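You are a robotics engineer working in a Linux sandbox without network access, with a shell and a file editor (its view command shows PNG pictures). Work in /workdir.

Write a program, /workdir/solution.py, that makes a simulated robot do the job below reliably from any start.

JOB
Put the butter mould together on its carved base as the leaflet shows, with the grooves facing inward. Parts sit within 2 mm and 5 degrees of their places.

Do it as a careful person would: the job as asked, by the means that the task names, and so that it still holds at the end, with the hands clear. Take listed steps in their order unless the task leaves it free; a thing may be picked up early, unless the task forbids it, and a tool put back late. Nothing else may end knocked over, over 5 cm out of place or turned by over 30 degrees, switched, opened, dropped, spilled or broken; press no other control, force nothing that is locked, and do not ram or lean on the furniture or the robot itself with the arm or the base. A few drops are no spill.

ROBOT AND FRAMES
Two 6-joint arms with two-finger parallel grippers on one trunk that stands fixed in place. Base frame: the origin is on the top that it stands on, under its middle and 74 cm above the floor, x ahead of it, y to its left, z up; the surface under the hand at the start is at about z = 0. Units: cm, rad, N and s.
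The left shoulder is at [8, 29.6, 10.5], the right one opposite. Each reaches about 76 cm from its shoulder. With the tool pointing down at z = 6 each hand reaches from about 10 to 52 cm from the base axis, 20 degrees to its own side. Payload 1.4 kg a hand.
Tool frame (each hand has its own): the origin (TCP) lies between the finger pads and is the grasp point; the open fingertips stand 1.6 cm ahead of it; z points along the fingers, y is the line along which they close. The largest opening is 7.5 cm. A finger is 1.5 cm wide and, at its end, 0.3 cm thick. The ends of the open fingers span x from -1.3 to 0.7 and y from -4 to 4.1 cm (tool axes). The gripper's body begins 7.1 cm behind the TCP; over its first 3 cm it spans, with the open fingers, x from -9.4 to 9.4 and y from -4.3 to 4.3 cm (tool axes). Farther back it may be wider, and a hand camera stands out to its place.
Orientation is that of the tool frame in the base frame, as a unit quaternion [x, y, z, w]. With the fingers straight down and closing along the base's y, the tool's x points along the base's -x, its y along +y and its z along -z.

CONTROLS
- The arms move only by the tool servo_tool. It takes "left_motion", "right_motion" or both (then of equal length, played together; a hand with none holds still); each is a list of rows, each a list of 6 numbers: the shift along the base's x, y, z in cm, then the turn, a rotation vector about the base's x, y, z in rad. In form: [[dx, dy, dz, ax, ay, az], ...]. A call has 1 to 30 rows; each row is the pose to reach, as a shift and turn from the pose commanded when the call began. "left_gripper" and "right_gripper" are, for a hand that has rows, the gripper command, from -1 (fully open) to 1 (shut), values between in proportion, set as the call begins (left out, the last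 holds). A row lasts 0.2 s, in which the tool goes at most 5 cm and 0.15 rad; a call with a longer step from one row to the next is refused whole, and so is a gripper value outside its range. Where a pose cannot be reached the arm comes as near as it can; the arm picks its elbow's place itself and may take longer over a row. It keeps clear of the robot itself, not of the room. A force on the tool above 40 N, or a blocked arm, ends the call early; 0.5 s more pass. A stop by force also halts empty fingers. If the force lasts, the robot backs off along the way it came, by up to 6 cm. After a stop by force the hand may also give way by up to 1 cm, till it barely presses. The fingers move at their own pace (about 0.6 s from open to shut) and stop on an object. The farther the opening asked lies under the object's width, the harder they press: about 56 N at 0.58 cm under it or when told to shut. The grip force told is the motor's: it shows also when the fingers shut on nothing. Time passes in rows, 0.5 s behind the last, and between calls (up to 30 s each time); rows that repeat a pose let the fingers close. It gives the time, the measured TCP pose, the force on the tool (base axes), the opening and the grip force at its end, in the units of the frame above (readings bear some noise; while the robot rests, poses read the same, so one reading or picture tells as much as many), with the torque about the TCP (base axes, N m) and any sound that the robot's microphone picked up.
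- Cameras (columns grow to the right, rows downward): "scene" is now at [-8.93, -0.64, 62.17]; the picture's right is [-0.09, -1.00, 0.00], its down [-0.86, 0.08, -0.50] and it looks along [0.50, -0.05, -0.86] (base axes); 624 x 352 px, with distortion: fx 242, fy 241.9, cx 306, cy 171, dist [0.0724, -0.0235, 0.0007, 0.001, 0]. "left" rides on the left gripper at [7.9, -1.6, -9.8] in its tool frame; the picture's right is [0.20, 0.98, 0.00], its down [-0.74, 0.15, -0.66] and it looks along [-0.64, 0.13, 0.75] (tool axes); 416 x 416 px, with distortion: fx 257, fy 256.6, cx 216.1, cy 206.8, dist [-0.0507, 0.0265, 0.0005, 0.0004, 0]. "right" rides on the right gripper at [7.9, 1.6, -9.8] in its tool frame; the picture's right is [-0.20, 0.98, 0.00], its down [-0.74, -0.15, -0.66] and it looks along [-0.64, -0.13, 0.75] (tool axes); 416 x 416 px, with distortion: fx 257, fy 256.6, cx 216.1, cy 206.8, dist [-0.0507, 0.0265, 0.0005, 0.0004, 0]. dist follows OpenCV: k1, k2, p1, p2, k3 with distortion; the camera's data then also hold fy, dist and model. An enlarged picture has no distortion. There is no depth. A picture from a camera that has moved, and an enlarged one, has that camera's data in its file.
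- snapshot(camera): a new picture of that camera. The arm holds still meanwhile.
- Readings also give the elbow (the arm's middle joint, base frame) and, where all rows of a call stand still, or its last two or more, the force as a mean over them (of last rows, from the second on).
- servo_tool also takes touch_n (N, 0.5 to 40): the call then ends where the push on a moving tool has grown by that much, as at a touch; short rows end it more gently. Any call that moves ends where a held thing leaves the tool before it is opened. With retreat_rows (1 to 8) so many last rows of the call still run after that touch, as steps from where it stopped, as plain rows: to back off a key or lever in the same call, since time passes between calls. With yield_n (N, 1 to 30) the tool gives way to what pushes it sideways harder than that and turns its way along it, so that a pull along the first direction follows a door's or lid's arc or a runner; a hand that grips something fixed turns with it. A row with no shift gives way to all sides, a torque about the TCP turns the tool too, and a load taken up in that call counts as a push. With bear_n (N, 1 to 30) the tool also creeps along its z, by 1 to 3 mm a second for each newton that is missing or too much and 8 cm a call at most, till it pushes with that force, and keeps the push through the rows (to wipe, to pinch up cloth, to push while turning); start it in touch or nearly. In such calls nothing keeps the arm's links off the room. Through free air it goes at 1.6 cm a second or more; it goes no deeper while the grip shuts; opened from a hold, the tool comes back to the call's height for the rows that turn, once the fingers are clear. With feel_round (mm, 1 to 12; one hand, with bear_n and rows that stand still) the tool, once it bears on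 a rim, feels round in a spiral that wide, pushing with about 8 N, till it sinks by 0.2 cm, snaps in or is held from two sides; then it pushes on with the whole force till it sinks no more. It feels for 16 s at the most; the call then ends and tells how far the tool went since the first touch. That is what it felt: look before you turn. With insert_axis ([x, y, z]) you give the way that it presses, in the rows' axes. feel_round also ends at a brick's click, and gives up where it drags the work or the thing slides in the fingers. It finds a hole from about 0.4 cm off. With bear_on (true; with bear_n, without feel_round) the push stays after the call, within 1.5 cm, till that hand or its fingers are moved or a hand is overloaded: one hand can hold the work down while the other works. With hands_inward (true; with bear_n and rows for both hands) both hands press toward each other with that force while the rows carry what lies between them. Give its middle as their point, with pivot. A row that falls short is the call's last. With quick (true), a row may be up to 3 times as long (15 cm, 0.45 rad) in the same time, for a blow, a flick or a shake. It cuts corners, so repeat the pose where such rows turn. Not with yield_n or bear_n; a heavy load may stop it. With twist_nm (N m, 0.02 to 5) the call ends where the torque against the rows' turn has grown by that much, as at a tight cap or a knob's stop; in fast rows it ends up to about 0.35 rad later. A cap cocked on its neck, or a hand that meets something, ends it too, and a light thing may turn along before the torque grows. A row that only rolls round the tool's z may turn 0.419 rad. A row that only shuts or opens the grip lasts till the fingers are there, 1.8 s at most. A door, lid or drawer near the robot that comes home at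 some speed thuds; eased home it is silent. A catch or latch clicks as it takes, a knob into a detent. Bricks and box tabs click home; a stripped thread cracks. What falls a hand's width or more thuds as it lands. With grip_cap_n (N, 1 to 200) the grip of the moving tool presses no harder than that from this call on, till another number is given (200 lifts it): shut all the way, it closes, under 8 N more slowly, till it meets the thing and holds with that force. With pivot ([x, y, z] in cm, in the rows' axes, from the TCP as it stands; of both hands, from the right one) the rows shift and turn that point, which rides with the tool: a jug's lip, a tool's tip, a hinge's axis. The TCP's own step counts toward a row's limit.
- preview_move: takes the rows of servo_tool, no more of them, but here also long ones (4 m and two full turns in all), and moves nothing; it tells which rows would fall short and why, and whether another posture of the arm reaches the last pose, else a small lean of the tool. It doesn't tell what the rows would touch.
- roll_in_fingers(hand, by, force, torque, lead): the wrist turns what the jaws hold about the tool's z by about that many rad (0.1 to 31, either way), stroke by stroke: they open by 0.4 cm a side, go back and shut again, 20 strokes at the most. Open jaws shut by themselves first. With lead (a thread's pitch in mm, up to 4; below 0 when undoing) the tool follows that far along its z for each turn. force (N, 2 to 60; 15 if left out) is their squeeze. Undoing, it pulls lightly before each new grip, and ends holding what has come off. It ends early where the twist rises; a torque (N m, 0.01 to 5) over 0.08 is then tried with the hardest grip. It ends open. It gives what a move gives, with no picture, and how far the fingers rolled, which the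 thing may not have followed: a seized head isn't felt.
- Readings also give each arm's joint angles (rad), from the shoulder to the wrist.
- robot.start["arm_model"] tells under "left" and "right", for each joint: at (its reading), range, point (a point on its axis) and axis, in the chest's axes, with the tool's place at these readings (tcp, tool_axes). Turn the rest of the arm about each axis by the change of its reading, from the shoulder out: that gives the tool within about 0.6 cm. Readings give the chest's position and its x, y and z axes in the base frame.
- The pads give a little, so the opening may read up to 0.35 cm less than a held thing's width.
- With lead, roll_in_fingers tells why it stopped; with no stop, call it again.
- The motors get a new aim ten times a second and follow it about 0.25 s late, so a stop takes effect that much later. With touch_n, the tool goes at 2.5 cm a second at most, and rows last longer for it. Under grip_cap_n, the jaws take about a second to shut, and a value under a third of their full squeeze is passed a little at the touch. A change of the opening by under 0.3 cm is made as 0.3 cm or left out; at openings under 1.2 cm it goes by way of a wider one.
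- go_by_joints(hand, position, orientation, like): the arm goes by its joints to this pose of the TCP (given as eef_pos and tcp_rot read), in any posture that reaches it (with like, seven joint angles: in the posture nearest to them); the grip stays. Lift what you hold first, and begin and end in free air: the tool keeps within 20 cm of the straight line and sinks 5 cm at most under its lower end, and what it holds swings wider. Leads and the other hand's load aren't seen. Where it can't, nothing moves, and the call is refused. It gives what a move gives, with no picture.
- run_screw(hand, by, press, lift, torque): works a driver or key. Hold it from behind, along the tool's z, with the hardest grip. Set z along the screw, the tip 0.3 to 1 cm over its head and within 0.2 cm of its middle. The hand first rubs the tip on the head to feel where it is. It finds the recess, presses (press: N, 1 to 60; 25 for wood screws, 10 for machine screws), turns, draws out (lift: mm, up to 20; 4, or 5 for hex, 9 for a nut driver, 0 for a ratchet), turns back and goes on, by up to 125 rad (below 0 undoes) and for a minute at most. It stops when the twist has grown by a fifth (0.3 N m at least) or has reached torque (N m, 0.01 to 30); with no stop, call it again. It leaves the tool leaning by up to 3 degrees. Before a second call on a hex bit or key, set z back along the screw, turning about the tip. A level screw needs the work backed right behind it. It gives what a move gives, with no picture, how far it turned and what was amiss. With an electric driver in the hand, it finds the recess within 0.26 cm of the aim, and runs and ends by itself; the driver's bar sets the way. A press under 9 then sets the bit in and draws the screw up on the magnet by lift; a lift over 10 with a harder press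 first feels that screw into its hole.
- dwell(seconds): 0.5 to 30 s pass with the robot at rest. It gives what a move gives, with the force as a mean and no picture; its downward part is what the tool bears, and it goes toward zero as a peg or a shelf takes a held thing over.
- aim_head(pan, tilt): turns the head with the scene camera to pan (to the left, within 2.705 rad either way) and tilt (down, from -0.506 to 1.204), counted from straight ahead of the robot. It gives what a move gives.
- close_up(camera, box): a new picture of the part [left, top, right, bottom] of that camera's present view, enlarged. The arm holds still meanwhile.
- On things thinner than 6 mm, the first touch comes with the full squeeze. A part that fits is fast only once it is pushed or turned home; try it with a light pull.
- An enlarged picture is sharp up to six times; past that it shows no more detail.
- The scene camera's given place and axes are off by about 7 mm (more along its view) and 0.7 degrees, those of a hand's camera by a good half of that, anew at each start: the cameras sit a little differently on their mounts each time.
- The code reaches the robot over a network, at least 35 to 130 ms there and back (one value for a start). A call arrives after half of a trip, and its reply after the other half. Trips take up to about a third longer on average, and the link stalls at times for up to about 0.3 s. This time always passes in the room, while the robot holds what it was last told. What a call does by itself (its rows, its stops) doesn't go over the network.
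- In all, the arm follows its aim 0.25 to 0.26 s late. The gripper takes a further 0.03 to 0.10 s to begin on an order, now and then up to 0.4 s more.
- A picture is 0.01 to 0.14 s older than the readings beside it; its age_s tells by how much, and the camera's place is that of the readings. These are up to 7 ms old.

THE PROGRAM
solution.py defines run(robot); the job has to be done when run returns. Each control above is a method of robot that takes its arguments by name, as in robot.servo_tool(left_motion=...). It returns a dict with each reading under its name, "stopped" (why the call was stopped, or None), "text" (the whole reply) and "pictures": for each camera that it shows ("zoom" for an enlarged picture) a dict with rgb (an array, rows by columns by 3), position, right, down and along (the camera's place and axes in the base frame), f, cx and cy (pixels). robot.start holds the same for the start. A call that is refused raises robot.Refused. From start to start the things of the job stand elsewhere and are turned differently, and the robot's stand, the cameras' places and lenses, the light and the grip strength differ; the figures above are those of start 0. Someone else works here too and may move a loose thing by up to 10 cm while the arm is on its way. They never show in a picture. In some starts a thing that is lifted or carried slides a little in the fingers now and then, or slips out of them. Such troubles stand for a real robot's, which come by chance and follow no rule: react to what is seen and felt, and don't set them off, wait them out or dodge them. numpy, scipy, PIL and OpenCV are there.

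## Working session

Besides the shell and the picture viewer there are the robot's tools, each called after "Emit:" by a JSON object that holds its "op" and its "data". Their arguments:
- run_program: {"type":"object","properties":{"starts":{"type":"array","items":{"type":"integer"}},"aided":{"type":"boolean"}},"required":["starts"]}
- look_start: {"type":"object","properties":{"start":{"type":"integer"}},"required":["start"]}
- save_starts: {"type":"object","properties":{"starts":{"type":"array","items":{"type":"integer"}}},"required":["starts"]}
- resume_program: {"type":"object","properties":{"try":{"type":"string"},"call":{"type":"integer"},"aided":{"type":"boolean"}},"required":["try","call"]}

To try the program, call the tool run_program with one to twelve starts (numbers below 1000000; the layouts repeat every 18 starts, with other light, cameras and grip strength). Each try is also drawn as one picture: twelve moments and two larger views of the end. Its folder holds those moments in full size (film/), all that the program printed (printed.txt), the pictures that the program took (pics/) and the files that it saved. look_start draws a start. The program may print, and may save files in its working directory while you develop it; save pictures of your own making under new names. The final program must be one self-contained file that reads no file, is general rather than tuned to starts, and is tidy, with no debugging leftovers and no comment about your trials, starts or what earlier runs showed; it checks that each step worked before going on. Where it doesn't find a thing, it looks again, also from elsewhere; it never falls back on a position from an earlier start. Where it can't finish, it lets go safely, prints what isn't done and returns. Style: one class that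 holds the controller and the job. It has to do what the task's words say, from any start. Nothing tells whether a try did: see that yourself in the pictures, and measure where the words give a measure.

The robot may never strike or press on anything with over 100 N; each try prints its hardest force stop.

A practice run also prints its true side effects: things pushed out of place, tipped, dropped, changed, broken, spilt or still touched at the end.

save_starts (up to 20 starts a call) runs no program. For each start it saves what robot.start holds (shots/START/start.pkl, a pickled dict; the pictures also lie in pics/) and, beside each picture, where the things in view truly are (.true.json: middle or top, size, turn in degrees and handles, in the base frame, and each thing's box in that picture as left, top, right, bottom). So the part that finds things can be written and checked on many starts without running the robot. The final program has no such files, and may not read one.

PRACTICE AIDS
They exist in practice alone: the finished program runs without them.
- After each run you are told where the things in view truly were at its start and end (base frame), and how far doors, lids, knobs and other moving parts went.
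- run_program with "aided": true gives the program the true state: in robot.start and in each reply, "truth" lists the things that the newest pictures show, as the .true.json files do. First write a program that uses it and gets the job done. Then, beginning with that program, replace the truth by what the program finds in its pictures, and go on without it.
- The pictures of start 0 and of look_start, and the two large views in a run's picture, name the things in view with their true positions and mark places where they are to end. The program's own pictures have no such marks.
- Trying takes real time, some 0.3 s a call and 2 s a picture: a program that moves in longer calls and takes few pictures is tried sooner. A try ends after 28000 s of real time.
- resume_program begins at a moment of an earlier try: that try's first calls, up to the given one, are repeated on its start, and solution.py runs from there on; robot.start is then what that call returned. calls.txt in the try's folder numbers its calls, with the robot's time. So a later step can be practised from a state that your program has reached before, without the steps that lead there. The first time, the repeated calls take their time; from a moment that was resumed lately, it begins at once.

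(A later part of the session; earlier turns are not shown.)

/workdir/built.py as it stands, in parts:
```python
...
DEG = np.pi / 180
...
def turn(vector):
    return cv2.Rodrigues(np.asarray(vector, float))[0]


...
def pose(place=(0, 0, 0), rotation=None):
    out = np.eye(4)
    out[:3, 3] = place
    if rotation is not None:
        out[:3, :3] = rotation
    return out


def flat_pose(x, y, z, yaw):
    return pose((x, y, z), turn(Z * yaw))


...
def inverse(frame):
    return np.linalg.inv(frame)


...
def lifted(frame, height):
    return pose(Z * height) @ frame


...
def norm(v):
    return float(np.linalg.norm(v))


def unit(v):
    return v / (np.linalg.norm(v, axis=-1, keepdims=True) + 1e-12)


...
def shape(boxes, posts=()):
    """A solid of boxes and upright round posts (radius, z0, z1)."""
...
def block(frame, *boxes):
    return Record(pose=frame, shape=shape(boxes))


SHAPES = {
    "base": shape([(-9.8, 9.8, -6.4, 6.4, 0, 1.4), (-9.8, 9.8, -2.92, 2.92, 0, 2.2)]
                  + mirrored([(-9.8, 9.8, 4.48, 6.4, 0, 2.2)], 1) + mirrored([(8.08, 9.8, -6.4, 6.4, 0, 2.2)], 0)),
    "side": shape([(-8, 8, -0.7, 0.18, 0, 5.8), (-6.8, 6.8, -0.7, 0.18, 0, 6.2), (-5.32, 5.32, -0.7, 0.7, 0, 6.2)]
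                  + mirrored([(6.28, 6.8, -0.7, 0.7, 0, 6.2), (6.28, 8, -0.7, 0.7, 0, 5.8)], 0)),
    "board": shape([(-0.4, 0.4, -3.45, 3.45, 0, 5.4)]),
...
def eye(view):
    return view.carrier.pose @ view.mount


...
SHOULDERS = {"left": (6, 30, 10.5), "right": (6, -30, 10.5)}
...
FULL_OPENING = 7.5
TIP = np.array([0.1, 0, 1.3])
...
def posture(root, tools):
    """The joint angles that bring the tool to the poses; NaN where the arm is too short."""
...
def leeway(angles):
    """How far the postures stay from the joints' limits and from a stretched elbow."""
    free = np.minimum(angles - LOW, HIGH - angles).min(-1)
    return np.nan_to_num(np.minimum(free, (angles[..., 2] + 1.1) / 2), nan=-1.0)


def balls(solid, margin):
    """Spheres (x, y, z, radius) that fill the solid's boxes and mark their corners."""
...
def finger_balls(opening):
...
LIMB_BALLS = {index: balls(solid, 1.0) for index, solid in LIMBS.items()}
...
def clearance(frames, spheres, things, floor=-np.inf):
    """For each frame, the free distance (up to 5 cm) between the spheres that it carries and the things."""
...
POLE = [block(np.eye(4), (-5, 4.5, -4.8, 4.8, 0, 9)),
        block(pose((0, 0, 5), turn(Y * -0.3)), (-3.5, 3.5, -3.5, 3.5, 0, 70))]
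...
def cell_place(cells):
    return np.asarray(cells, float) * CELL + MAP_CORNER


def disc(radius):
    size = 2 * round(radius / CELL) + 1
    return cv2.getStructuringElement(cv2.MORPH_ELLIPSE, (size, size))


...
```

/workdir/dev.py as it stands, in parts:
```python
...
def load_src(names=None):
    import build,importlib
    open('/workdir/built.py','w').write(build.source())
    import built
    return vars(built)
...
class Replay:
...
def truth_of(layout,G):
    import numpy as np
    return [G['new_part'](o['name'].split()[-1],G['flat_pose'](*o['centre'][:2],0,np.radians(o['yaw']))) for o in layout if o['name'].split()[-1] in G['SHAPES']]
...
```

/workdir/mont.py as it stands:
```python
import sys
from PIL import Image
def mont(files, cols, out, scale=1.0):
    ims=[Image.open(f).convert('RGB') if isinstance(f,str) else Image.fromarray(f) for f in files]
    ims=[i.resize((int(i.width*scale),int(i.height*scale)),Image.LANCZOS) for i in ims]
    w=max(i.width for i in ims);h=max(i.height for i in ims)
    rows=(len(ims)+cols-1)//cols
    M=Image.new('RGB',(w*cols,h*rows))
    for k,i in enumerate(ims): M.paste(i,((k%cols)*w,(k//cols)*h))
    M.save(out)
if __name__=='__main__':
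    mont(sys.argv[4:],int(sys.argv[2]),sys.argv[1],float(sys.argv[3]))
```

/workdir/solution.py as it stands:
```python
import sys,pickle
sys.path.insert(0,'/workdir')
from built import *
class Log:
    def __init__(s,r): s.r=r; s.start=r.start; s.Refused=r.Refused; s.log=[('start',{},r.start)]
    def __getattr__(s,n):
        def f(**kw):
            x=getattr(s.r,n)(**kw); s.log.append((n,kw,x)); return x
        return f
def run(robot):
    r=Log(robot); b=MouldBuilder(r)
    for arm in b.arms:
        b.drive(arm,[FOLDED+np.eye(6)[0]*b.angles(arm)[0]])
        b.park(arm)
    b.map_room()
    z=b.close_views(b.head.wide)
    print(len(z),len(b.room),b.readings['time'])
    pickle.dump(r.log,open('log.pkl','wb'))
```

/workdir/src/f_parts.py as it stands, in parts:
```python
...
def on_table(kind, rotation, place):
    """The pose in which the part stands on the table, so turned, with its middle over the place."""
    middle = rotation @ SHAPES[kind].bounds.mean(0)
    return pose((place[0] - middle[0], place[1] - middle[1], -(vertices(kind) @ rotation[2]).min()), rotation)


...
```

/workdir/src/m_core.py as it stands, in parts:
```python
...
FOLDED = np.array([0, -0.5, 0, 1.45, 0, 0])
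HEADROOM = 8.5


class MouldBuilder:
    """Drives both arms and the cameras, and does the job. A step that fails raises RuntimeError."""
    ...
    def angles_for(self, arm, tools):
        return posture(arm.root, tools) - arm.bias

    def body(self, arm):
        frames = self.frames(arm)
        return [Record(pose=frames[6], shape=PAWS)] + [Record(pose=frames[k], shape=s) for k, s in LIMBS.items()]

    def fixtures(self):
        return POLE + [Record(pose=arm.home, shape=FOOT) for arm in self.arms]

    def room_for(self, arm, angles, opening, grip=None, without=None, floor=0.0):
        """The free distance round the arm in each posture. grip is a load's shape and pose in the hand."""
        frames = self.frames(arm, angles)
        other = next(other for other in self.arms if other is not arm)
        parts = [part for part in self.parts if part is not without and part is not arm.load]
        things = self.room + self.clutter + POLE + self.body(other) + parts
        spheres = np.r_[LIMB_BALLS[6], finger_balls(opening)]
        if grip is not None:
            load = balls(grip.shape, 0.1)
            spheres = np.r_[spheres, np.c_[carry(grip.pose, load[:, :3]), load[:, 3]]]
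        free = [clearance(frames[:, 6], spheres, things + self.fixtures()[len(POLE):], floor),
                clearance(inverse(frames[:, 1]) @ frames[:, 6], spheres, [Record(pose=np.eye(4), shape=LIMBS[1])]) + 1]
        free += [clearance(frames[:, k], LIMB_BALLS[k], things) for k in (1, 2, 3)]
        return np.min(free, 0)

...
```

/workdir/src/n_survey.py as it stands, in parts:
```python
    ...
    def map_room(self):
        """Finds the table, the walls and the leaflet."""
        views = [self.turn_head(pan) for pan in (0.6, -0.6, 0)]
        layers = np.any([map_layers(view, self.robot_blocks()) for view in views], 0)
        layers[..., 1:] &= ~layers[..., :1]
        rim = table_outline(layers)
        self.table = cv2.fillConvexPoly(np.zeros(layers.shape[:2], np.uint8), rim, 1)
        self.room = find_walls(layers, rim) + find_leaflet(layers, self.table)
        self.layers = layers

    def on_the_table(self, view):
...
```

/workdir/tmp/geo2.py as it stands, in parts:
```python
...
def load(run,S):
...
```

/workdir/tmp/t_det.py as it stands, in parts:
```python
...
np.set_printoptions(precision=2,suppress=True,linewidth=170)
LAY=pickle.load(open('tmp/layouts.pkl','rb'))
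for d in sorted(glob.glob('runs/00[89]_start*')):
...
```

```bash
cd /workdir && cat runs/007_start13/solution.py; cat runs/007_start13/printed.txt | head -50; cat exp_lib.py; ls tmp
```

```text
import sys; sys.path.insert(0,'/workdir')
from exp_lib import *
def run(robot):
    h=H(robot)
    rng=np.random.default_rng(1)
    goq(h,'right',(34,-25,15),rv([0,-.2,0])@DOWN)
    R=Rz(.3)@DOWN; p=np.array([38,-24,10.])
    goq(h,'right',p,R); q0=ik('right',p,R)
    def rows(qs):
        p0,R0=h.cmd['right']; c=[fkq('right',q) for q in qs]; h.cmd['right']=c[-1]
        return h.call('servo_tool',right_motion=[list(map(float,np.r_[a-p0,lg(b@R0.T)])) for a,b in c])
    sg=np.array([1,1,-1,1,1,1.])
    for k in list(range(0,12))+list(range(12,-12,-1))+list(range(-12,0)):
        rows([q0+sg*k*.0012]); h.call('snapshot',camera='right')
    for n in range(12):
        t=q0+rng.normal(0,.006,6)
        amp=np.array([.012,.012,.012,.02,.02,.02])*sg
        rows([t+amp*(1-i/12)*(-1)**i for i in range(12) for _ in range(2)]+[t]); h.call('snapshot',camera='right')
    for n in range(12):
        t=q0+rng.normal(0,.006,6)
        amp=np.array([.02,.02,.02,.03,.03,.03])*sg
        rows([t-amp]*2+[t-amp*(1-i/10) for i in range(11)]); h.call('snapshot',camera='right')
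    goq(h,'right',(30,-22,22),rv([0,-.5,0])@DOWN)
    r=h.call('aim_head',pan=-.35,tilt=.6)
    sp=h.call('snapshot',camera='scene')['pictures']['scene']
    def scz(T,half):
        d=np.array(T)-sp['position']; z=d@sp['along']
        x=sp['cx']+sp['f']*(d@sp['right'])/z; y=sp['cy']+sp['f']*(d@sp['down'])/z
        x=np.clip(x,half*1.77,624-half*1.77);y=np.clip(y,half,352-half)
        h.call('close_up',camera='scene',box=[int(x-half*1.77),int(y-half),int(x+half*1.77),int(y+half)])
    for g,roll in ((-1,-1.1),(.6,-1.1),(-1,.42),(.6,.42)):
        q=np.array([.35,-.35,1.75,.5,.35,roll]); p,R=fkq('right',q)
        goq(h,'right',p,R,right_gripper=g,hold=3); scz(p-10*R[:,2]-2*R[:,0],80)
    h.save()
import numpy as np, pickle
from scipy.spatial.transform import Rotation as Ro
def rv(v): return Ro.from_rotvec(v).as_matrix()
def lg(R): return Ro.from_matrix(R).as_rotvec()
DOWN=np.diag([-1.,1,-1])
def Rz(a): return rv([0,0,a])
class H:
    def __init__(s,robot):
        s.r=robot; s.log=[]; s.last=robot.start
        s.cmd={h:(np.array(robot.start[h+'_eef_pos'],float),Ro.from_quat(robot.start[h+'_tcp_rot']).as_matrix()) for h in('left','right')}
        s.log.append(('start',{},{k:v for k,v in robot.start.items()},dict(s.cmd)))
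    def call(s,name,**kw):
        r=getattr(s.r,name)(**kw)
        if 'time' in r and 'left_eef_pos' in r: s.last=r
        s.log.append([name,kw,r,dict(s.cmd)])
        return r
    def pose(s,h): return np.array(s.last[h+'_eef_pos']),Ro.from_quat(s.last[h+'_tcp_rot']).as_matrix()
    def go(s,h,p,R=None,step=3.0,rstep=0.12,hold=0,**kw):
        p0,R0=s.cmd[h]; p=np.array(p,float)
        if R is None: R=R0
        d=p-p0; w=lg(R@R0.T)
        n=max(1,int(np.ceil(max(np.linalg.norm(d)/step,np.linalg.norm(w)/rstep))))
        if n+hold>30:
            s.go(h,p0+d/2,rv(w/2)@R0,step,rstep); return s.go(h,p,R,step,rstep,hold,**kw)
        rows=[list(map(float,np.r_[d,w]*min(1,(i+1)/n))) for i in range(n+hold)]
        s.cmd[h]=(p,R)
        return s.call('servo_tool',**{h+'_motion':rows},**kw)
    def save(s):
        pickle.dump(s.log,open('log.pkl','wb'))
LO=np.array([-2.583,-1.5359,0.0349,-1.5359,0.0349,-2.0595]);HI=np.array([3.019,2.0595,3.054,1.5359,3.1067,2.0595])
def ik(h,p,R):
    """physical angles: yaw, shoulder, elbow, pitch, wrist yaw, roll"""
    B=np.array([6,30. if h=='left' else -30.,10.5])
    W=p-16.63*R[:,2]-4.4*R[:,0]-B
    a=np.arctan2(W[1],W[0]); Rl=Rz(-a)@R; z=Rl[:,2]
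    q5=np.arcsin(z[1]); pit=np.arctan2(-z[2],z[0])
    r=np.hypot(W[0],W[1])-2-7.4*np.cos(pit); hh=W[2]+7.4*np.sin(pit)
    l1=26.4;l2=np.hypot(24.5,6);d=np.hypot(r,hh)
    c=(l1*l1+d*d-l2*l2)/(2*l1*d)
    if abs(c)>1: return None
    e1=np.arctan2(hh,r)+np.arccos(c); q2=np.pi/2-e1
    e2=np.arctan2(hh-l1*np.sin(e1),r-l1*np.cos(e1)); fp=np.arctan2(6,24.5)-e2
    q3=fp-q2+np.pi/2; q4=pit-fp
    M=(rv([0,pit,0])@Rz(q5)).T@Rl
    q6=np.arctan2(M[2,1],M[1,1])
    q=np.array([a,q2,q3,q4,np.pi/2-q5,q6])
    return q
def ok(h,p,R,m=0.03):
    q=ik(h,np.array(p,float),R)
    return q is not None and (q>LO+m).all() and (q<HI-m).all()
def fkq(h,q):
    B=np.array([6,30. if h=='left' else -30.,10.5])
    fp=q[1]+q[2]-np.pi/2; pit=fp+q[3]
    p=np.array([2,0,0.])+rv([0,q[1],0])@[0,0,26.4]+rv([0,fp,0])@[24.5,0,6]+rv([0,pit,0])@[7.4,0,0]
    R=rv([0,pit,0])@Rz(np.pi/2-q[4])@rv([q[5],0,0])@np.array([[0,0,1],[0,1,0],[-1,0,0.]])
    p=p+16.63*R[:,2]+4.4*R[:,0]
    return B+Rz(q[0])@p,Rz(q[0])@R
def goq(s,h,p,R,hold=1,**kw):
    q0=ik(h,*s.cmd[h]); q1=ik(h,np.array(p,float),R)
    n=2
    while True:
        P=[fkq(h,q0+(q1-q0)*i/n) for i in range(n+1)]
        if all(np.linalg.norm(a[0]-b[0])<3.5 and np.linalg.norm(lg(a[1]@b[1].T))<0.14 for a,b in zip(P,P[1:])): break
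        n+=1
    P=P[1:]+[P[-1]]*hold
    while P:
        p0,R0=s.cmd[h]; c=P[:18]; P=P[18:]
        s.cmd[h]=c[-1]
        r=s.call('servo_tool',**{h+'_motion':[list(map(float,np.r_[a-p0,lg(b@R0.T)])) for a,b in c]},**kw)
        if r['stopped'] or 'reach' in r['text']: print('PROBLEM',r['stopped'],[k for k in r if 'reach' in k])
    return r
CAM={'right':(np.array([7.9,1.6,-9.8]),np.array([-.64,-.13,.75])),'left':(np.array([7.9,-1.6,-9.8]),np.array([-.64,.13,.75]))}
def view_pose(h,T,dist,yaw,tilt,up=15):
    """tool pose so that target T is 'up' degrees above the image centre"""
    R=Rz(np.radians(yaw))@rv([0,-np.radians(tilt),0])@DOWN
    c,a=CAM[h]; d=rv(np.array([0,1,0])*np.radians(up))@a
    d/=np.linalg.norm(d)
    return np.array(T)-R@(c+dist*d),R
def zoom_at(s,h,T,half):
    p,R=s.pose(h); c,a=CAM[h]; sg=1 if h=='right' else -1
    d=R.T@(np.array(T)-p)-c
    x=216+257*(d@[-.2*sg,.98,0])/(d@a); y=207+257*(d@[-.74,-.15*sg,-.66])/(d@a)
    x=np.clip(x,half,416-half);y=np.clip(y,half,416-half)
    return s.call('close_up',camera=h,box=[int(x-half),int(y-half),int(x+half),int(y+half)])
a.png
arm.py
b.png
col.py
f2.py
fing.py
fing2.py
fing3.py
geo.py
geo2.py
hand.py
hands13.pkl
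hyst.py
hyst2.py
k.py
lay.py
layouts.pkl
leaf.py
t_arm.py
t_det.py
t_det2.py
t_mount.py
t_room.py
```

```bash
cd /workdir && cat > tmp/h3.py <<'E'
import sys; sys.path.insert(0,'/workdir')
from dev import *
G=load_src(); globals().update(G)
np.set_printoptions(precision=1,suppress=True,linewidth=170)
log=pickle.load(open('runs/007_start13/log.pkl','rb'))
home=pose(SHOULDERS['right'])
for i,e in enumerate(log):
    if e[0]=='servo_tool':
        r=e[2]; q=posture(home,pose(r['right_eef_pos'],Rotation.from_quat(r['right_tcp_rot']).as_matrix()))
        c=posture(home,pose(*e[3]['right']))
        ja=np.array(r['right_joint angles'])
        print(i,len(e[1]['right_motion']),(q-c)*1000, r['right_force'], ((ja[[0,1,3,4,5,6]]*[1,1,-1,1,-1,1]-q)*1000).round(1) if i%10==1 else '')
print(log[1][2]['text'])
E
python3 tmp/h3.py
```

```text
1 4 [-3.5  7.6  5.1 -7.2  1.2  0.7] [2.7, -0.8, 1.8] [    0.9     0.6 -1791.5    -0.2 -1571.5    -0. ]
2 4 [ -7.5 -11.1  19.6  -6.5  -1.9   3.6] [-2.8, -0.6, -0.7] 
3 1 [-8.2 -9.2 16.9 -3.8  0.2  2.9] [-1.8, -1.4, 0.2] 
5 1 [-4.1 -3.4 10.1 -5.9 -0.7  2.7] [-2.3, -1.7, -0.6] 
7 1 [-6.6 -5.4 11.3 -6.2  0.5  0.3] [-1.3, -0.6, -1.4] 
9 1 [-7.3 -6.4 12.7 -7.7  1.7 -0.4] [-2.6, -0.3, -1.4] 
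11 1 [-6.3 -7.1 11.2 -8.8  2.8 -1.4] [-1.1, -0.2, -0.6] [   -0.4    -0.1 -1389.3    -0.5 -1571.     -0.3]
13 1 [-4.2 -4.3  5.8 -5.1  0.1 -3.3] [-2.1, -0.1, -1.1] 
15 1 [-2.6 -7.6  8.3 -7.6  1.2 -3.7] [-0.7, -0.2, -0.2] 
17 1 [-4.1 -8.5  9.1 -8.7  2.4 -5.2] [-1.8, -0.8, -1.0] 
19 1 [-6.  -4.7  3.5 -0.2  6.  -5.1] [-4.3, -1.1, -1.4] 
21 1 [-5.  -4.9  3.8 -1.3  3.2 -6. ] [-0.8, -0.2, 0.2] [   -0.7    -1.3 -1365.9    -1.  -1570.4     0.3]
23 1 [-6.2 -6.1  4.6 -2.1  4.4 -7.2] [-2.2, -0.8, 0.4] 
25 1 [-5.7 -5.3  4.7 -2.1  3.8 -6.7] [-2.3, -1.2, -0.2] 
27 1 [-6.9 -8.5  8.3 -5.6  4.9 -7.9] [-1.7, -0.3, -0.4] 
29 1 [-4.5 -6.2  2.4 -0.8  3.7 -5.5] [-2.2, -0.1, -0.1] 
31 1 [-3.3 -4.6  0.6  0.5  2.5 -4.3] [-1.1, -0.1, -0.8] [    0.4    -0.8 -1355.5    -3.  -1570.5     0.4]
33 1 [-2.5 -0.9  1.1 -0.5  1.4 -3.5] [-2.6, -1.0, -0.6] 
35 1 [-2.3  0.6 -0.1  0.4  2.2 -3.3] [0.3, 0.7, 0.2] 
37 1 [-1.1  1.8 -1.3  1.6  1.  -2.1] [0.6, -0.2, 0.5] 
39 1 [-1.2  3.1 -2.7  2.9 -0.2 -0.2] [-1.1, 0.3, -0.1] 
41 1 [-0.6  4.5 -4.6  4.5 -1.4  0.4] [-1.5, -0.4, -0.3] [   -0.4    -0.9 -1356.3    -1.  -1572.6     0.6]
43 1 [ 2.   6.8 -9.2  6.2 -4.7  2.9] [-1.5, -1.3, -1.1] 
45 1 [ 1.2  5.4 -2.2 -2.6 -0.2  2.2] [0.8, -0.2, 0.9] 
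47 1 [ 2.5  6.2 -2.8 -1.6 -1.4  3.4] [1.3, 0.3, -0.2] 
49 1 [ 2.8  7.6 -4.2 -0.3 -2.6  3.8] [1.1, 0.8, -0.1] 
51 1 [ 4.   8.8 -5.4  0.9 -3.8  5. ] [0.1, 0.3, 0.7] [   -1.     -0.2 -1365.5     0.6 -1570.2     2.1]
53 1 [ 5.   9.9 -6.5  2.  -5.   5.9] [1.6, -0.2, 0.0] 
55 1 [ 5.3 11.5 -7.3  4.2 -2.1  6.3] [-1.4, -0.3, 0.1] 
57 1 [ 3.6 10.3 -5.1  4.4 -3.3  6.5] [2.7, 1.0, 0.3] 
59 1 [ 4.8 11.5 -6.3  5.6 -4.5  7.7] [1.9, 0.3, 0.6] 
61 1 [ 6.5  9.1 -4.8  5.7 -5.8  7.4] [-0.5, 0.4, -2.9] [    1.5     1.5 -1377.1     2.8 -1573.2     0.6]
63 1 [ 4.8 13.6 -8.3  7.9 -6.9  7.7] [0.9, 0.9, -1.7] 
65 1 [ 0.7  3.8 -1.6  0.  -4.7  5.6] [1.3, 1.8, 0.1] 
67 1 [ 2.5  2.3  1.4 -0.2 -5.9  5.4] [1.7, 0.6, 0.6] 
69 1 [ 3.7  5.4 -1.8  3.  -7.   6.6] [1.7, 0.3, 1.1] 
71 1 [ 4.1  6.5 -3.2  4.5 -8.2  9. ] [1.0, 0.3, -0.6] [    0.9    -1.9 -1396.7    -2.  -1570.8    -1. ]
73 1 [ 4.4  8.1 -5.   5.9 -9.4  7.3] [0.9, 1.0, -0.1] 
75 1 [  5.6   9.3  -6.6   7.5 -10.6   8.5] [0.4, 0.0, 0.1] 
77 1 [ 4.4  6.2 -3.   3.9 -9.5  7.3] [-0.7, -0.5, 0.2] 
79 1 [ 3.2  5.  -1.8  2.7 -8.3  6.1] [-0.7, 1.4, 0.2] 
81 1 [ 2.   3.8 -0.6  1.5 -7.1  4.9] [1.9, 0.6, 0.7] [   -0.2    -0.4 -1398.1    -2.2 -1570.7     1.9]
83 1 [ 1.8  1.2  3.6  0.6 -5.8  4.7] [1.9, 0.7, 1.6] 
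85 1 [ 0.8  0.1  5.1 -0.9 -4.6  3.8] [0.3, 0.2, 0.2] 
87 1 [-0.4 -1.1  6.3 -2.1 -3.4  2.6] [1.5, -0.4, 0.2] 
89 1 [ 1.4 -3.4  8.3 -2.9 -4.2  2.3] [-0.1, -1.0, -0.2] 
91 1 [ 0.5 -4.6  9.4 -4.1 -3.   1.4] [-1.0, 0.4, -0.8] [   -0.6    -0.  -1404.1     1.4 -1568.8    -0.6]
93 1 [-0.2 -3.9  2.9 -3.6  0.  -1.2] [2.9, -0.2, 0.8] 
95 1 [-3.5 -4.1  1.9 -1.6  1.3 -2.5] [-1.6, -0.9, -0.7] 
97 1 [-4.2 -5.2  2.9 -2.7  2.5 -3.2] [-0.9, 0.1, -0.2] 
99 25 [ 1.1  1.7  3.7 -2.  -2.5  1.5] [-0.2, 0.1, 0.4] 
101 25 [-2.9  0.2 -3.5  1.8  0.4 -2.6] [1.9, 0.1, -0.3] [    1.2     0.9 -1372.6     0.9 -1573.3     1.3]
103 25 [-1.2  0.5  1.5 -1.8  2.2  1.1] [1.1, 1.1, 0.6] 
105 25 [-0.9 -2.   5.9 -2.4 -0.3  1.4] [-1.2, -0.3, 0.5] 
107 25 [ 0.1  1.4  7.6 -6.  -1.2  3.5] [1.0, -0.1, -0.6] 
109 25 [ 1.2  1.9 -3.   4.   0.2 -1.3] [6.3, 0.4, 2.0] 
111 25 [ 2.1  1.1  0.9 -2.1 -1.8  2.1] [2.2, 0.0, 0.2] [   -1.      1.4 -1379.8     0.9 -1569.6    -2. ]
113 25 [ 1.7  6.3 -5.8  7.3  0.3 -1. ] [-2.8, -1.0, -1.8] 
115 25 [-0.8 -0.2 -1.1  3.1  0.6 -1.5] [0.4, 0.1, -0.3] 
117 25 [ 0.8  2.6 -1.1  1.4 -3.4 -3.3] [-5.7, -2.3, -2.3] 
119 25 [ 0.2  3.9 -8.9  4.  -1.4  0. ] [-1.2, -0.8, -0.1] 
121 25 [-1.4  1.4 -3.4  6.1  1.4 -3.5] [-0.3, -0.2, 0.4] [   -0.     -1.4 -1352.6    -3.1 -1572.      0.3]
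123 13 [-5.  -6.   5.1 -6.7  2.1 -4.3] [-3.7, -0.7, -2.0] 
125 13 [-4.2 -4.4  2.8 -2.2  4.2 -3. ] [4.2, -0.1, 1.2] 
127 13 [-1.3 -6.3  6.8 -8.7  4.3 -6. ] [2.1, -0.4, 0.7] 
129 13 [-2.5 -1.8  1.  -2.6  4.2 -3.2] [-1.5, -0.2, -1.2] 
131 13 [ -8.7  -1.8   1.3  -3.7   9.7 -11.7] [-0.5, -0.4, -0.3] [    0.6    -0.8 -1361.6     1.2 -1570.6     1.6]
133 13 [-3.8 -8.7  8.7 -8.1  5.  -0.8] [-0.5, -1.1, 0.4] 
135 13 [-3.9 -5.3  0.2 -1.4  6.3 -1.8] [-0.1, -0.5, 0.5] 
137 13 [-1.6 -3.1  3.7 -5.6  3.5 -4.4] [-0.8, -0.4, -0.9] 
139 13 [-0.2 -5.8  4.8 -3.9 -2.   1.6] [-0.6, -0.4, 0.2] 
141 13 [-4.2 -7.1  4.6 -5.2  3.4 -3.8] [2.5, 0.3, 0.7] [   -0.2     0.1 -1375.5     0.8 -1571.5     0.6]
143 13 [-2.8 -4.9  1.  -1.8  1.7 -6.8] [-2.1, -1.7, 0.4] 
145 13 [-7.  -2.3  0.   0.5  9.4 -3.6] [-5.7, -0.9, -2.0] 
147 6 [ 1.1  3.1 -4.8 -3.1  4.   1.6] [0.2, -0.8, 0.7] 
150 18 [-3.1 -5.3 -0.8 17.4 -0.7  0.8] [2.1, -0.4, 2.2] 
151 4 [-0.8 -1.9 -3.8 19.1 -4.7 -3.6] [0.5, 0.6, 0.7] [    1.8    -2.1 -1922.4    -2.1 -1574.      3.6]
153 5 [-0.5 -7.4  2.7  8.9 -1.2  0.9] [-0.1, 0.7, -0.1] 
155 14 [  0.1   0.7  -7.5  15.5   0.3 -12. ] [-1.0, 0.2, -1.1] 
157 5 [-0.3  1.4 -7.6 12.7  0.  -2.3] [-0.1, 0.0, 0.4] 
time: 1.4
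left_eef_pos: [30.48, 29.68, 13.12]
left_tcp_rot: [0.0, 1.0, -0.002, -0.011]
left_force: [-0.2, -0.2, 0.4]
left_moment: [0.0, -0.02, -0.01]
left_gripper_width: 7.5
left_finger_force: 0.1
left_joint angles: [0.009, 0.082, 0.0, 1.719, 1.361, 1.566, 0.009]
left_elbow: [10.2, 29.99, 36.8]
right_eef_pos: [34.11, -25.06, 14.67]
right_tcp_rot: [0.002, 0.995, 0.0, 0.097]
right_force: [2.7, -0.8, 1.8]
right_moment: [0.0, 0.02, 0.06]
right_gripper_width: 7.5
right_finger_force: 0.1
right_joint angles: [0.168, 0.042, 0.0, 1.681, 1.227, 1.604, 0.168]
right_elbow: [9.09, -29.5, 36.88]
right joints allow a turn about the tool's z of: [1.92, -2.269]
chest position: [0.01, -0.01, 10.5]
chest axes: [[1.0, 0.0, 0.0], [0.0, 1.0, 0.0], [0.0, 0.0, 1.0]]
head pan, tilt: [-0.435, 1.011]
```

```bash
cd /workdir && cat > src/h_grips.py <<'E'


# ---------------------------------------------------------------- grips and seats

PAD = TIP - Z * 0.5
SPARE = 2.0
HOLDS = {"side": [(Y, 1.4, (0, 0, 5), 0), (Y, 1.4, (3.5, 0, 5), 1), (Y, 1.4, (-3.5, 0, 5), 1)]
         + [(Z, 6.2, (x, y, 3.1), 2) for x in (-4, 4) for y in (-0.3, 0.3)],
         "board": [(X, 0.8, (0, 0, 4.4), 0), (X, 0.8, (0, 1.5, 4.4), 1), (X, 0.8, (0, -1.5, 4.4), 1)]
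         + [(Z, 5.4, (x, y, 2.7), 2) for x in (-0.3, 0.3) for y in (-2.3, 2.3)],
         "tie": [(X, 1.1, (0, 0, 2.4), 0), (X, 1.1, (0, 0, 2.55), 0.5), (X, 1.1, (0, 0, 1.9), 0.5)],
         "plunger": [(turn(Z * a * DEG) @ X, 3.0, (0, 0, 7.1), 0) for a in range(0, 180, 15)]}
SEATS = {"side": [flat_pose(0, -3.7, 1.4, 0), flat_pose(0, 3.7, 1.4, np.pi)],
         "board": [pose((5.8, 0, 2.2)), pose((-5.8, 0, 2.2))],
         "tie": [pose((7.45, 0, 5.65)), pose((-7.45, 0, 5.65))],
         "plunger": [pose((0, 0, 2.2))]}
DEPTHS = {"side": 0.8, "board": 5.4, "tie": 1.55, "plunger": 6.05}
HALF_TURN = flat_pose(0, 0, 0, np.pi)


def grips_of(kind):
    """Tool poses in the part's frame, from all round each hold (closing axis, width, pads' place, cost)."""
    tools, widths, costs = [], [], []
    part = [Record(pose=np.eye(4), shape=SHAPES[kind])]
    for closing, width, place, cost in HOLDS[kind]:
        ways = [turn(closing * a * DEG) @ (Y if closing[2] else Z) for a in range(0, 360, 15)]
        frames = np.array([pose(place, np.c_[np.cross(y, z), y, z]) @ pose(-PAD)
                           for z in ways for y in (closing, -closing)])
        free = clearance(frames, np.r_[LIMB_BALLS[6], finger_balls(min(width + SPARE, FULL_OPENING))], part) > 0
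        tools += list(frames[free])
        widths += [width] * free.sum()
        costs += [cost] * free.sum()
    return Record(tools=np.array(tools), widths=np.array(widths), costs=np.array(costs, float))


GRIPS = {kind: grips_of(kind) for kind in HOLDS}


def backed_off(tools, distance):
    """The tool poses, drawn back and up in the plane of the fingers."""
    closing = tools[..., :3, 1]
    out = tools.copy()
    out[..., :3, 3] += distance * unit(Z - tools[..., :3, 2] - closing[..., 2:] * closing)
    return out


def alike(kind, frame):
    """The poses in which a part looks the same."""
    return [frame] if kind == "side" else [frame, frame @ HALF_TURN]
E
cat > src/o_plan.py <<'E'

    # ------------------------------------------------------------ planning

    def named(self, kind):
        return [part for part in self.parts if part.kind == kind]

    def base(self):
        return self.named("base")[0]

    def effort(self, arm, tools, margin):
        """What it costs to reach each tool pose: more near the joints' limits, and infinite within the margin."""
        free = leeway(self.angles_for(arm, tools))
        return np.where(free > margin, 60 * np.maximum(0.25 - free, 0) ** 2, np.inf)

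    def access(self, arm, part, tools, widths, spare, lift, margin):
        """What it costs to grip or let go of the part in each tool pose, to back off, and to lift it that far."""
        stations = [tools, backed_off(tools, 3.5), lifted(tools, lift)]
        costs = np.max([self.effort(arm, station, margin) for station in stations], 0) + 2 * (1 + tools[:, 2, 2])
        for width, station in itertools.product(np.unique(widths), stations):
            chosen = np.flatnonzero(np.isfinite(costs) & (widths == width))
            if len(chosen):
                free = self.room_for(arm, self.angles_for(arm, station[chosen]), min(width + spare, FULL_OPENING),
                                     without=part, others=False)
                costs[chosen] += np.where(free > 0, 0.5 * np.maximum(1 - free, 0), np.inf)
        return costs

    def pick_costs(self, arm, part, frame, grips, margin):
        return self.access(arm, part, frame @ grips.tools, grips.widths, SPARE, 2.0, margin) + grips.costs

    def seat_costs(self, arm, part, seats, grips, margin):
        """The cost of setting the part into each of the seats with each of the grips."""
        frames = [lifted(self.base().pose @ seat, 0.2 * (part.kind == "tie")) for seat in seats]
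        return np.array([self.access(arm, part, frame @ grips.tools, grips.widths, 0.8, DEPTHS[part.kind] + 1, margin)
                         + 2 * grips.costs - 6 * (grips.tools[:, 2, 2] < 0) * (1 + grips.tools[:, 2, 2]) * -1
                         + np.where(grips.tools[:, 2, 2] < -0.45, 0, np.inf) for frame in frames])

    def resting_places(self, part):
        """Poses on bare table, where the part can be put down to be taken in another way."""
        cells = np.argwhere(cv2.erode(self.bare, disc(norm(part.shape.bounds[1, :2]) + 1)))[:, ::-1]
        places = cell_place(self.chance.permutation(cells))
        reach = np.min([np.linalg.norm(places - arm.root[:2, 3], axis=1) for arm in self.arms], 0)
        rests = [np.eye(3)] if part.rest[2, 2] > 0.9 else [np.eye(3), turn(Y * np.pi / 2), turn(X * np.pi / 2)]
        rests = rests[:1] + rests[1:][part.kind == "board":][:part.kind in ("side", "board")]
        frames = np.array([on_table(part.kind, turn(Z * self.chance.uniform(0, 7)) @ rests[k % len(rests)], place)
                           for k, place in enumerate(places[(reach > 16) & (reach < 58)][:500])]).reshape(-1, 4, 4)
        others = self.room + self.fixtures() + [other for other in self.parts if other is not part]
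        return frames[clearance(frames, balls(part.shape, 0), others) > 4][:250]

    def plan(self, part, seats, arms, margin=0.07):
        """The best way to bring the part to one of the seats: an arm, a grip, and a seat or a resting place."""
        held = next((arm for arm in arms if arm.load is part), None)
        grips = GRIPS[part.kind]
        first = grips if not held else Record(tools=inverse(part.in_hand)[None], widths=np.array([part.gripped]),
                                              costs=np.zeros(1))
        seats = [(seat, same) for seat in seats for same in alike(part.kind, seat)]
        shapes = [same for _, same in seats]
        taking = {arm.name: np.zeros(1) if held else self.pick_costs(arm, part, part.pose, grips, margin) for arm in arms}
        options = []
        for arm in arms:
            costs = self.seat_costs(arm, part, shapes, first, margin) + taking[arm.name]
            seat, grip = np.unravel_index(costs.argmin(), costs.shape)
            options.append(Record(cost=costs.min(), arm=arm, grip=first.tools[grip], width=first.widths[grip],
                                  seat=seats[seat][0], goal=self.base().pose @ shapes[seat]))
        if min(option.cost for option in options) > REGRIP:
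            places = self.resting_places(part)
            onward = self.onward_costs(part, shapes, places)
            for arm in arms:
                costs = self.rest_costs(arm, places, first, margin) + taking[arm.name] + onward[:, None] + REGRIP
                for _ in range(30):
                    if not costs.size or costs.min() == np.inf:
                        break
                    place, grip = np.unravel_index(costs.argmin(), costs.shape)
                    if np.isfinite(self.pick_costs(arm, part, places[place], first, margin)[grip]):
                        options.append(Record(cost=costs.min(), arm=arm, grip=first.tools[grip], seat=None,
                                              width=first.widths[grip], goal=places[place]))
                        break
                    costs[place] = np.inf
        return min(options, key=lambda option: option.cost)

    def rest_costs(self, arm, places, grips, margin):
        """The cost of each grip at each resting place, with only the table in the way."""
        costs = np.full((len(places), len(grips.tools)), np.inf)
        spheres = np.r_[LIMB_BALLS[6], finger_balls(4)]
        for height, up in {(round(frame[2, 3], 2), tuple(frame[2, :3].round(2))) for frame in places}:
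            rows = np.flatnonzero(np.abs(places[:, 2] - (*up, height)).max(1) < 0.01)
            free = np.flatnonzero(clearance(places[rows[0]] @ grips.tools, spheres, [], 0) > 0.1)
            tools = places[rows, None] @ grips.tools[free]
            reach = np.maximum(self.effort(arm, tools, margin), self.effort(arm, lifted(tools, 4), margin))
            costs[np.ix_(rows, free)] = reach + 2 * (1 + tools[..., 2, 2]) + grips.costs[free]
        return costs

    def onward_costs(self, part, seats, places):
        """For each resting place, the cost of bringing the part from there to a seat, by more such places if need be."""
        grips = GRIPS[part.kind]
        resting = np.hstack([self.rest_costs(arm, places, grips, 0.12) for arm in self.arms])
        holding = np.hstack([self.seat_costs(arm, part, seats, grips, 0.08).min(0) for arm in self.arms])
        for _ in range(3):
            onward = (resting + holding).min(1)
            holding = np.minimum(holding, (resting + onward[:, None]).min(0, initial=np.inf) + REGRIP)
        return onward
E
python3 - <<'E'
import re
p='/workdir/src/m_core.py'; s=open(p).read()
s=s.replace("def room_for(self, arm, angles, opening, grip=None, without=None, floor=0.0):","def room_for(self, arm, angles, opening, grip=None, without=None, floor=0.0, others=True):")
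s=s.replace("things = self.room + self.clutter + POLE + self.body(other) + parts","things = self.room + self.clutter + POLE + parts + (self.body(other) if others else [])")
s=s.replace("HEADROOM = 8.5\n","HEADROOM = 8.5\nREGRIP = 7.0\n")
open(p,'w').write(s)
p='/workdir/src/n_survey.py'; s=open(p).read()
s=s.replace("        self.layers = layers\n","        self.bare = cv2.morphologyEx(layers[..., 0].astype(np.uint8), cv2.MORPH_CLOSE, disc(2))\n")
open(p,'w').write(s)
E
cat > tmp/t_plan.py <<'E'
import sys; sys.path.insert(0,'/workdir')
from dev import *
G=load_src(); globals().update(G)
np.set_printoptions(precision=2,suppress=True,linewidth=170)
LAY=pickle.load(open('tmp/layouts.pkl','rb'))
print({k:len(g.tools) for k,g in GRIPS.items()})
def setup(s):
    d=glob.glob(f'runs/00[89]_start{s}')
    d=d[0] if d else 'runs/009_start0' 
    log=pickle.load(open(d+'/log.pkl','rb')); r=Replay(log); b=MouldBuilder(r)
    r.i=[e[0] for e in log].index('aim_head'); b.readings=log[r.i-1][2]
    b.map_room()
    b.parts=truth_of(LAY[s],G)
    if not glob.glob(f'runs/00[89]_start{s}'):
        o=[o for o in LAY[s] if 'leaflet' in o['name']][0]
        b.room=[t for t in b.room if t.pose[2,2]>.99]
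        f=flat_pose(*o['centre'][:2],0,np.radians(o['yaw']))@pose((0,-9.3,0))
        b.room.append(block(f @ pose(rotation=turn(X * -27 * DEG)), (-22, 22, -1, 25, -12, 31)))
        b.bare=b.table.copy()
    return b
for s in map(int,sys.argv[1:] or range(18)):
    b=setup(s); t=time.time(); out=[]
    for kind in SEATS:
        free=list(SEATS[kind])
        for part in b.named(kind):
            for n in range(4):
                o=b.plan(part,free,b.arms)
                z=o.grip[:3,2]; 
                out.append(f"{kind[:2]}:{o.arm.name[0]}{o.cost:.1f}/{np.degrees(np.arccos(-z[2])):.0f}"+('' if o.seat is not None else f'>({o.goal[0,3]:.0f},{o.goal[1,3]:.0f})'))
                if o.cost==np.inf: break
                part.pose=part.rest=o.goal
                if o.seat is not None:
                    free=[f for f in free if f is not o.seat]; break
    print(s,round(time.time()-t,1),' '.join(out))
E
python3 tmp/t_plan.py
```

```text
{'side': 202, 'board': 304, 'tie': 144, 'plunger': 354}
0 0.5 si:r0.0/0 si:r0.3/15 bo:r1.1/0 bo:r0.4/15 ti:r0.9/0 ti:linf/180 pl:r0.7/15
1 0.5 si:l1.3/30 si:l7.6/30>(42,44) si:l0.0/0 bo:l0.3/15 bo:l0.3/15 ti:l0.5/0 ti:l0.6/0 pl:l2.9/45
2 0.5 si:r0.1/0 si:r0.0/0 bo:r0.3/15 bo:r0.9/15 ti:r1.8/0 ti:linf/180 pl:r1.2/15
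3 0.7 si:r0.1/0 si:r0.2/0 bo:r0.4/15 bo:r2.0/30 ti:linf/180 ti:r8.9/45>(36,-42) ti:r0.5/0 pl:r1.3/30
4 0.6 si:r0.0/0 si:r0.0/0 bo:r0.3/15 bo:r0.5/15 ti:r0.5/0 ti:r8.8/45>(35,-51) ti:r0.6/0 pl:r0.9/15
5 0.5 si:r0.5/15 si:r1.1/0 bo:r0.3/15 bo:r1.3/30 ti:linf/180 ti:r1.7/0 pl:l2.9/45
6 0.7 si:r0.8/15 si:r7.2/15>(-8,-16) si:r0.2/0 bo:r0.6/0 bo:r0.9/0 ti:r0.6/0 ti:linf/180 pl:l1.3/30
7 0.7 si:l1.3/30 si:l10.3/30>(18,9) si:l0.3/15 bo:l1.1/15 bo:r10.6/60 ti:l0.8/0 ti:linf/180 pl:l0.7/15
8 0.7 si:r0.3/15 si:r0.3/15 bo:r0.9/15 bo:r15.5/15>(28,-6) bo:l8.8/60 ti:r0.8/0 ti:linf/180 pl:r1.3/30
9 0.5 si:r0.4/0 si:r1.4/30 bo:r0.3/15 bo:r0.3/15 ti:r3.4/15 ti:r2.3/15 pl:r1.0/15
10 0.6 si:r0.0/0 si:r0.0/0 bo:r0.3/15 bo:r0.3/15 ti:r0.9/0 ti:r8.8/30>(13,-12) ti:r1.1/0 pl:r1.3/30
11 0.6 si:r0.0/0 si:r0.4/0 bo:r0.3/15 bo:linf/180 ti:r0.3/15 ti:linf/180 pl:r0.4/15
12 0.5 si:l0.3/15 si:l8.6/30>(28,44) si:l0.3/15 bo:l0.3/15 bo:l1.3/30 ti:l2.3/15 ti:l3.9/15 pl:l2.9/45
13 0.8 si:r0.0/0 si:r0.0/0 bo:r0.6/15 bo:r9.3/30>(10,-12) bo:r1.5/0 ti:r8.4/30>(22,-12) ti:r0.5/0 ti:r1.4/0 pl:r0.7/15
14 0.8 si:r0.3/15 si:r1.1/15 bo:r0.8/0 bo:r10.7/30>(25,14) bo:l3.1/45 ti:r8.1/30>(46,-28) ti:r0.6/0 ti:linf/180 pl:r0.5/15
15 0.7 si:r0.0/0 si:r0.3/15 bo:r0.3/15 bo:r0.3/15 ti:linf/180 ti:r9.0/45>(23,-31) ti:r0.8/0 pl:r0.3/15
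16 0.7 si:l0.5/15 si:l8.0/30>(30,47) si:l0.3/15 bo:l0.3/15 bo:l1.0/15 ti:l9.3/0>(39,28) ti:l2.3/15 ti:l2.7/15 pl:l1.6/30
17 0.9 si:r0.3/15 si:l7.3/0>(16,-3) si:r0.3/15 bo:r1.2/0 bo:r11.3/45>(34,7) bo:l3.1/45 ti:r8.2/30>(40,-35) ti:r0.7/0 ti:linf/180 pl:r1.2/15
```

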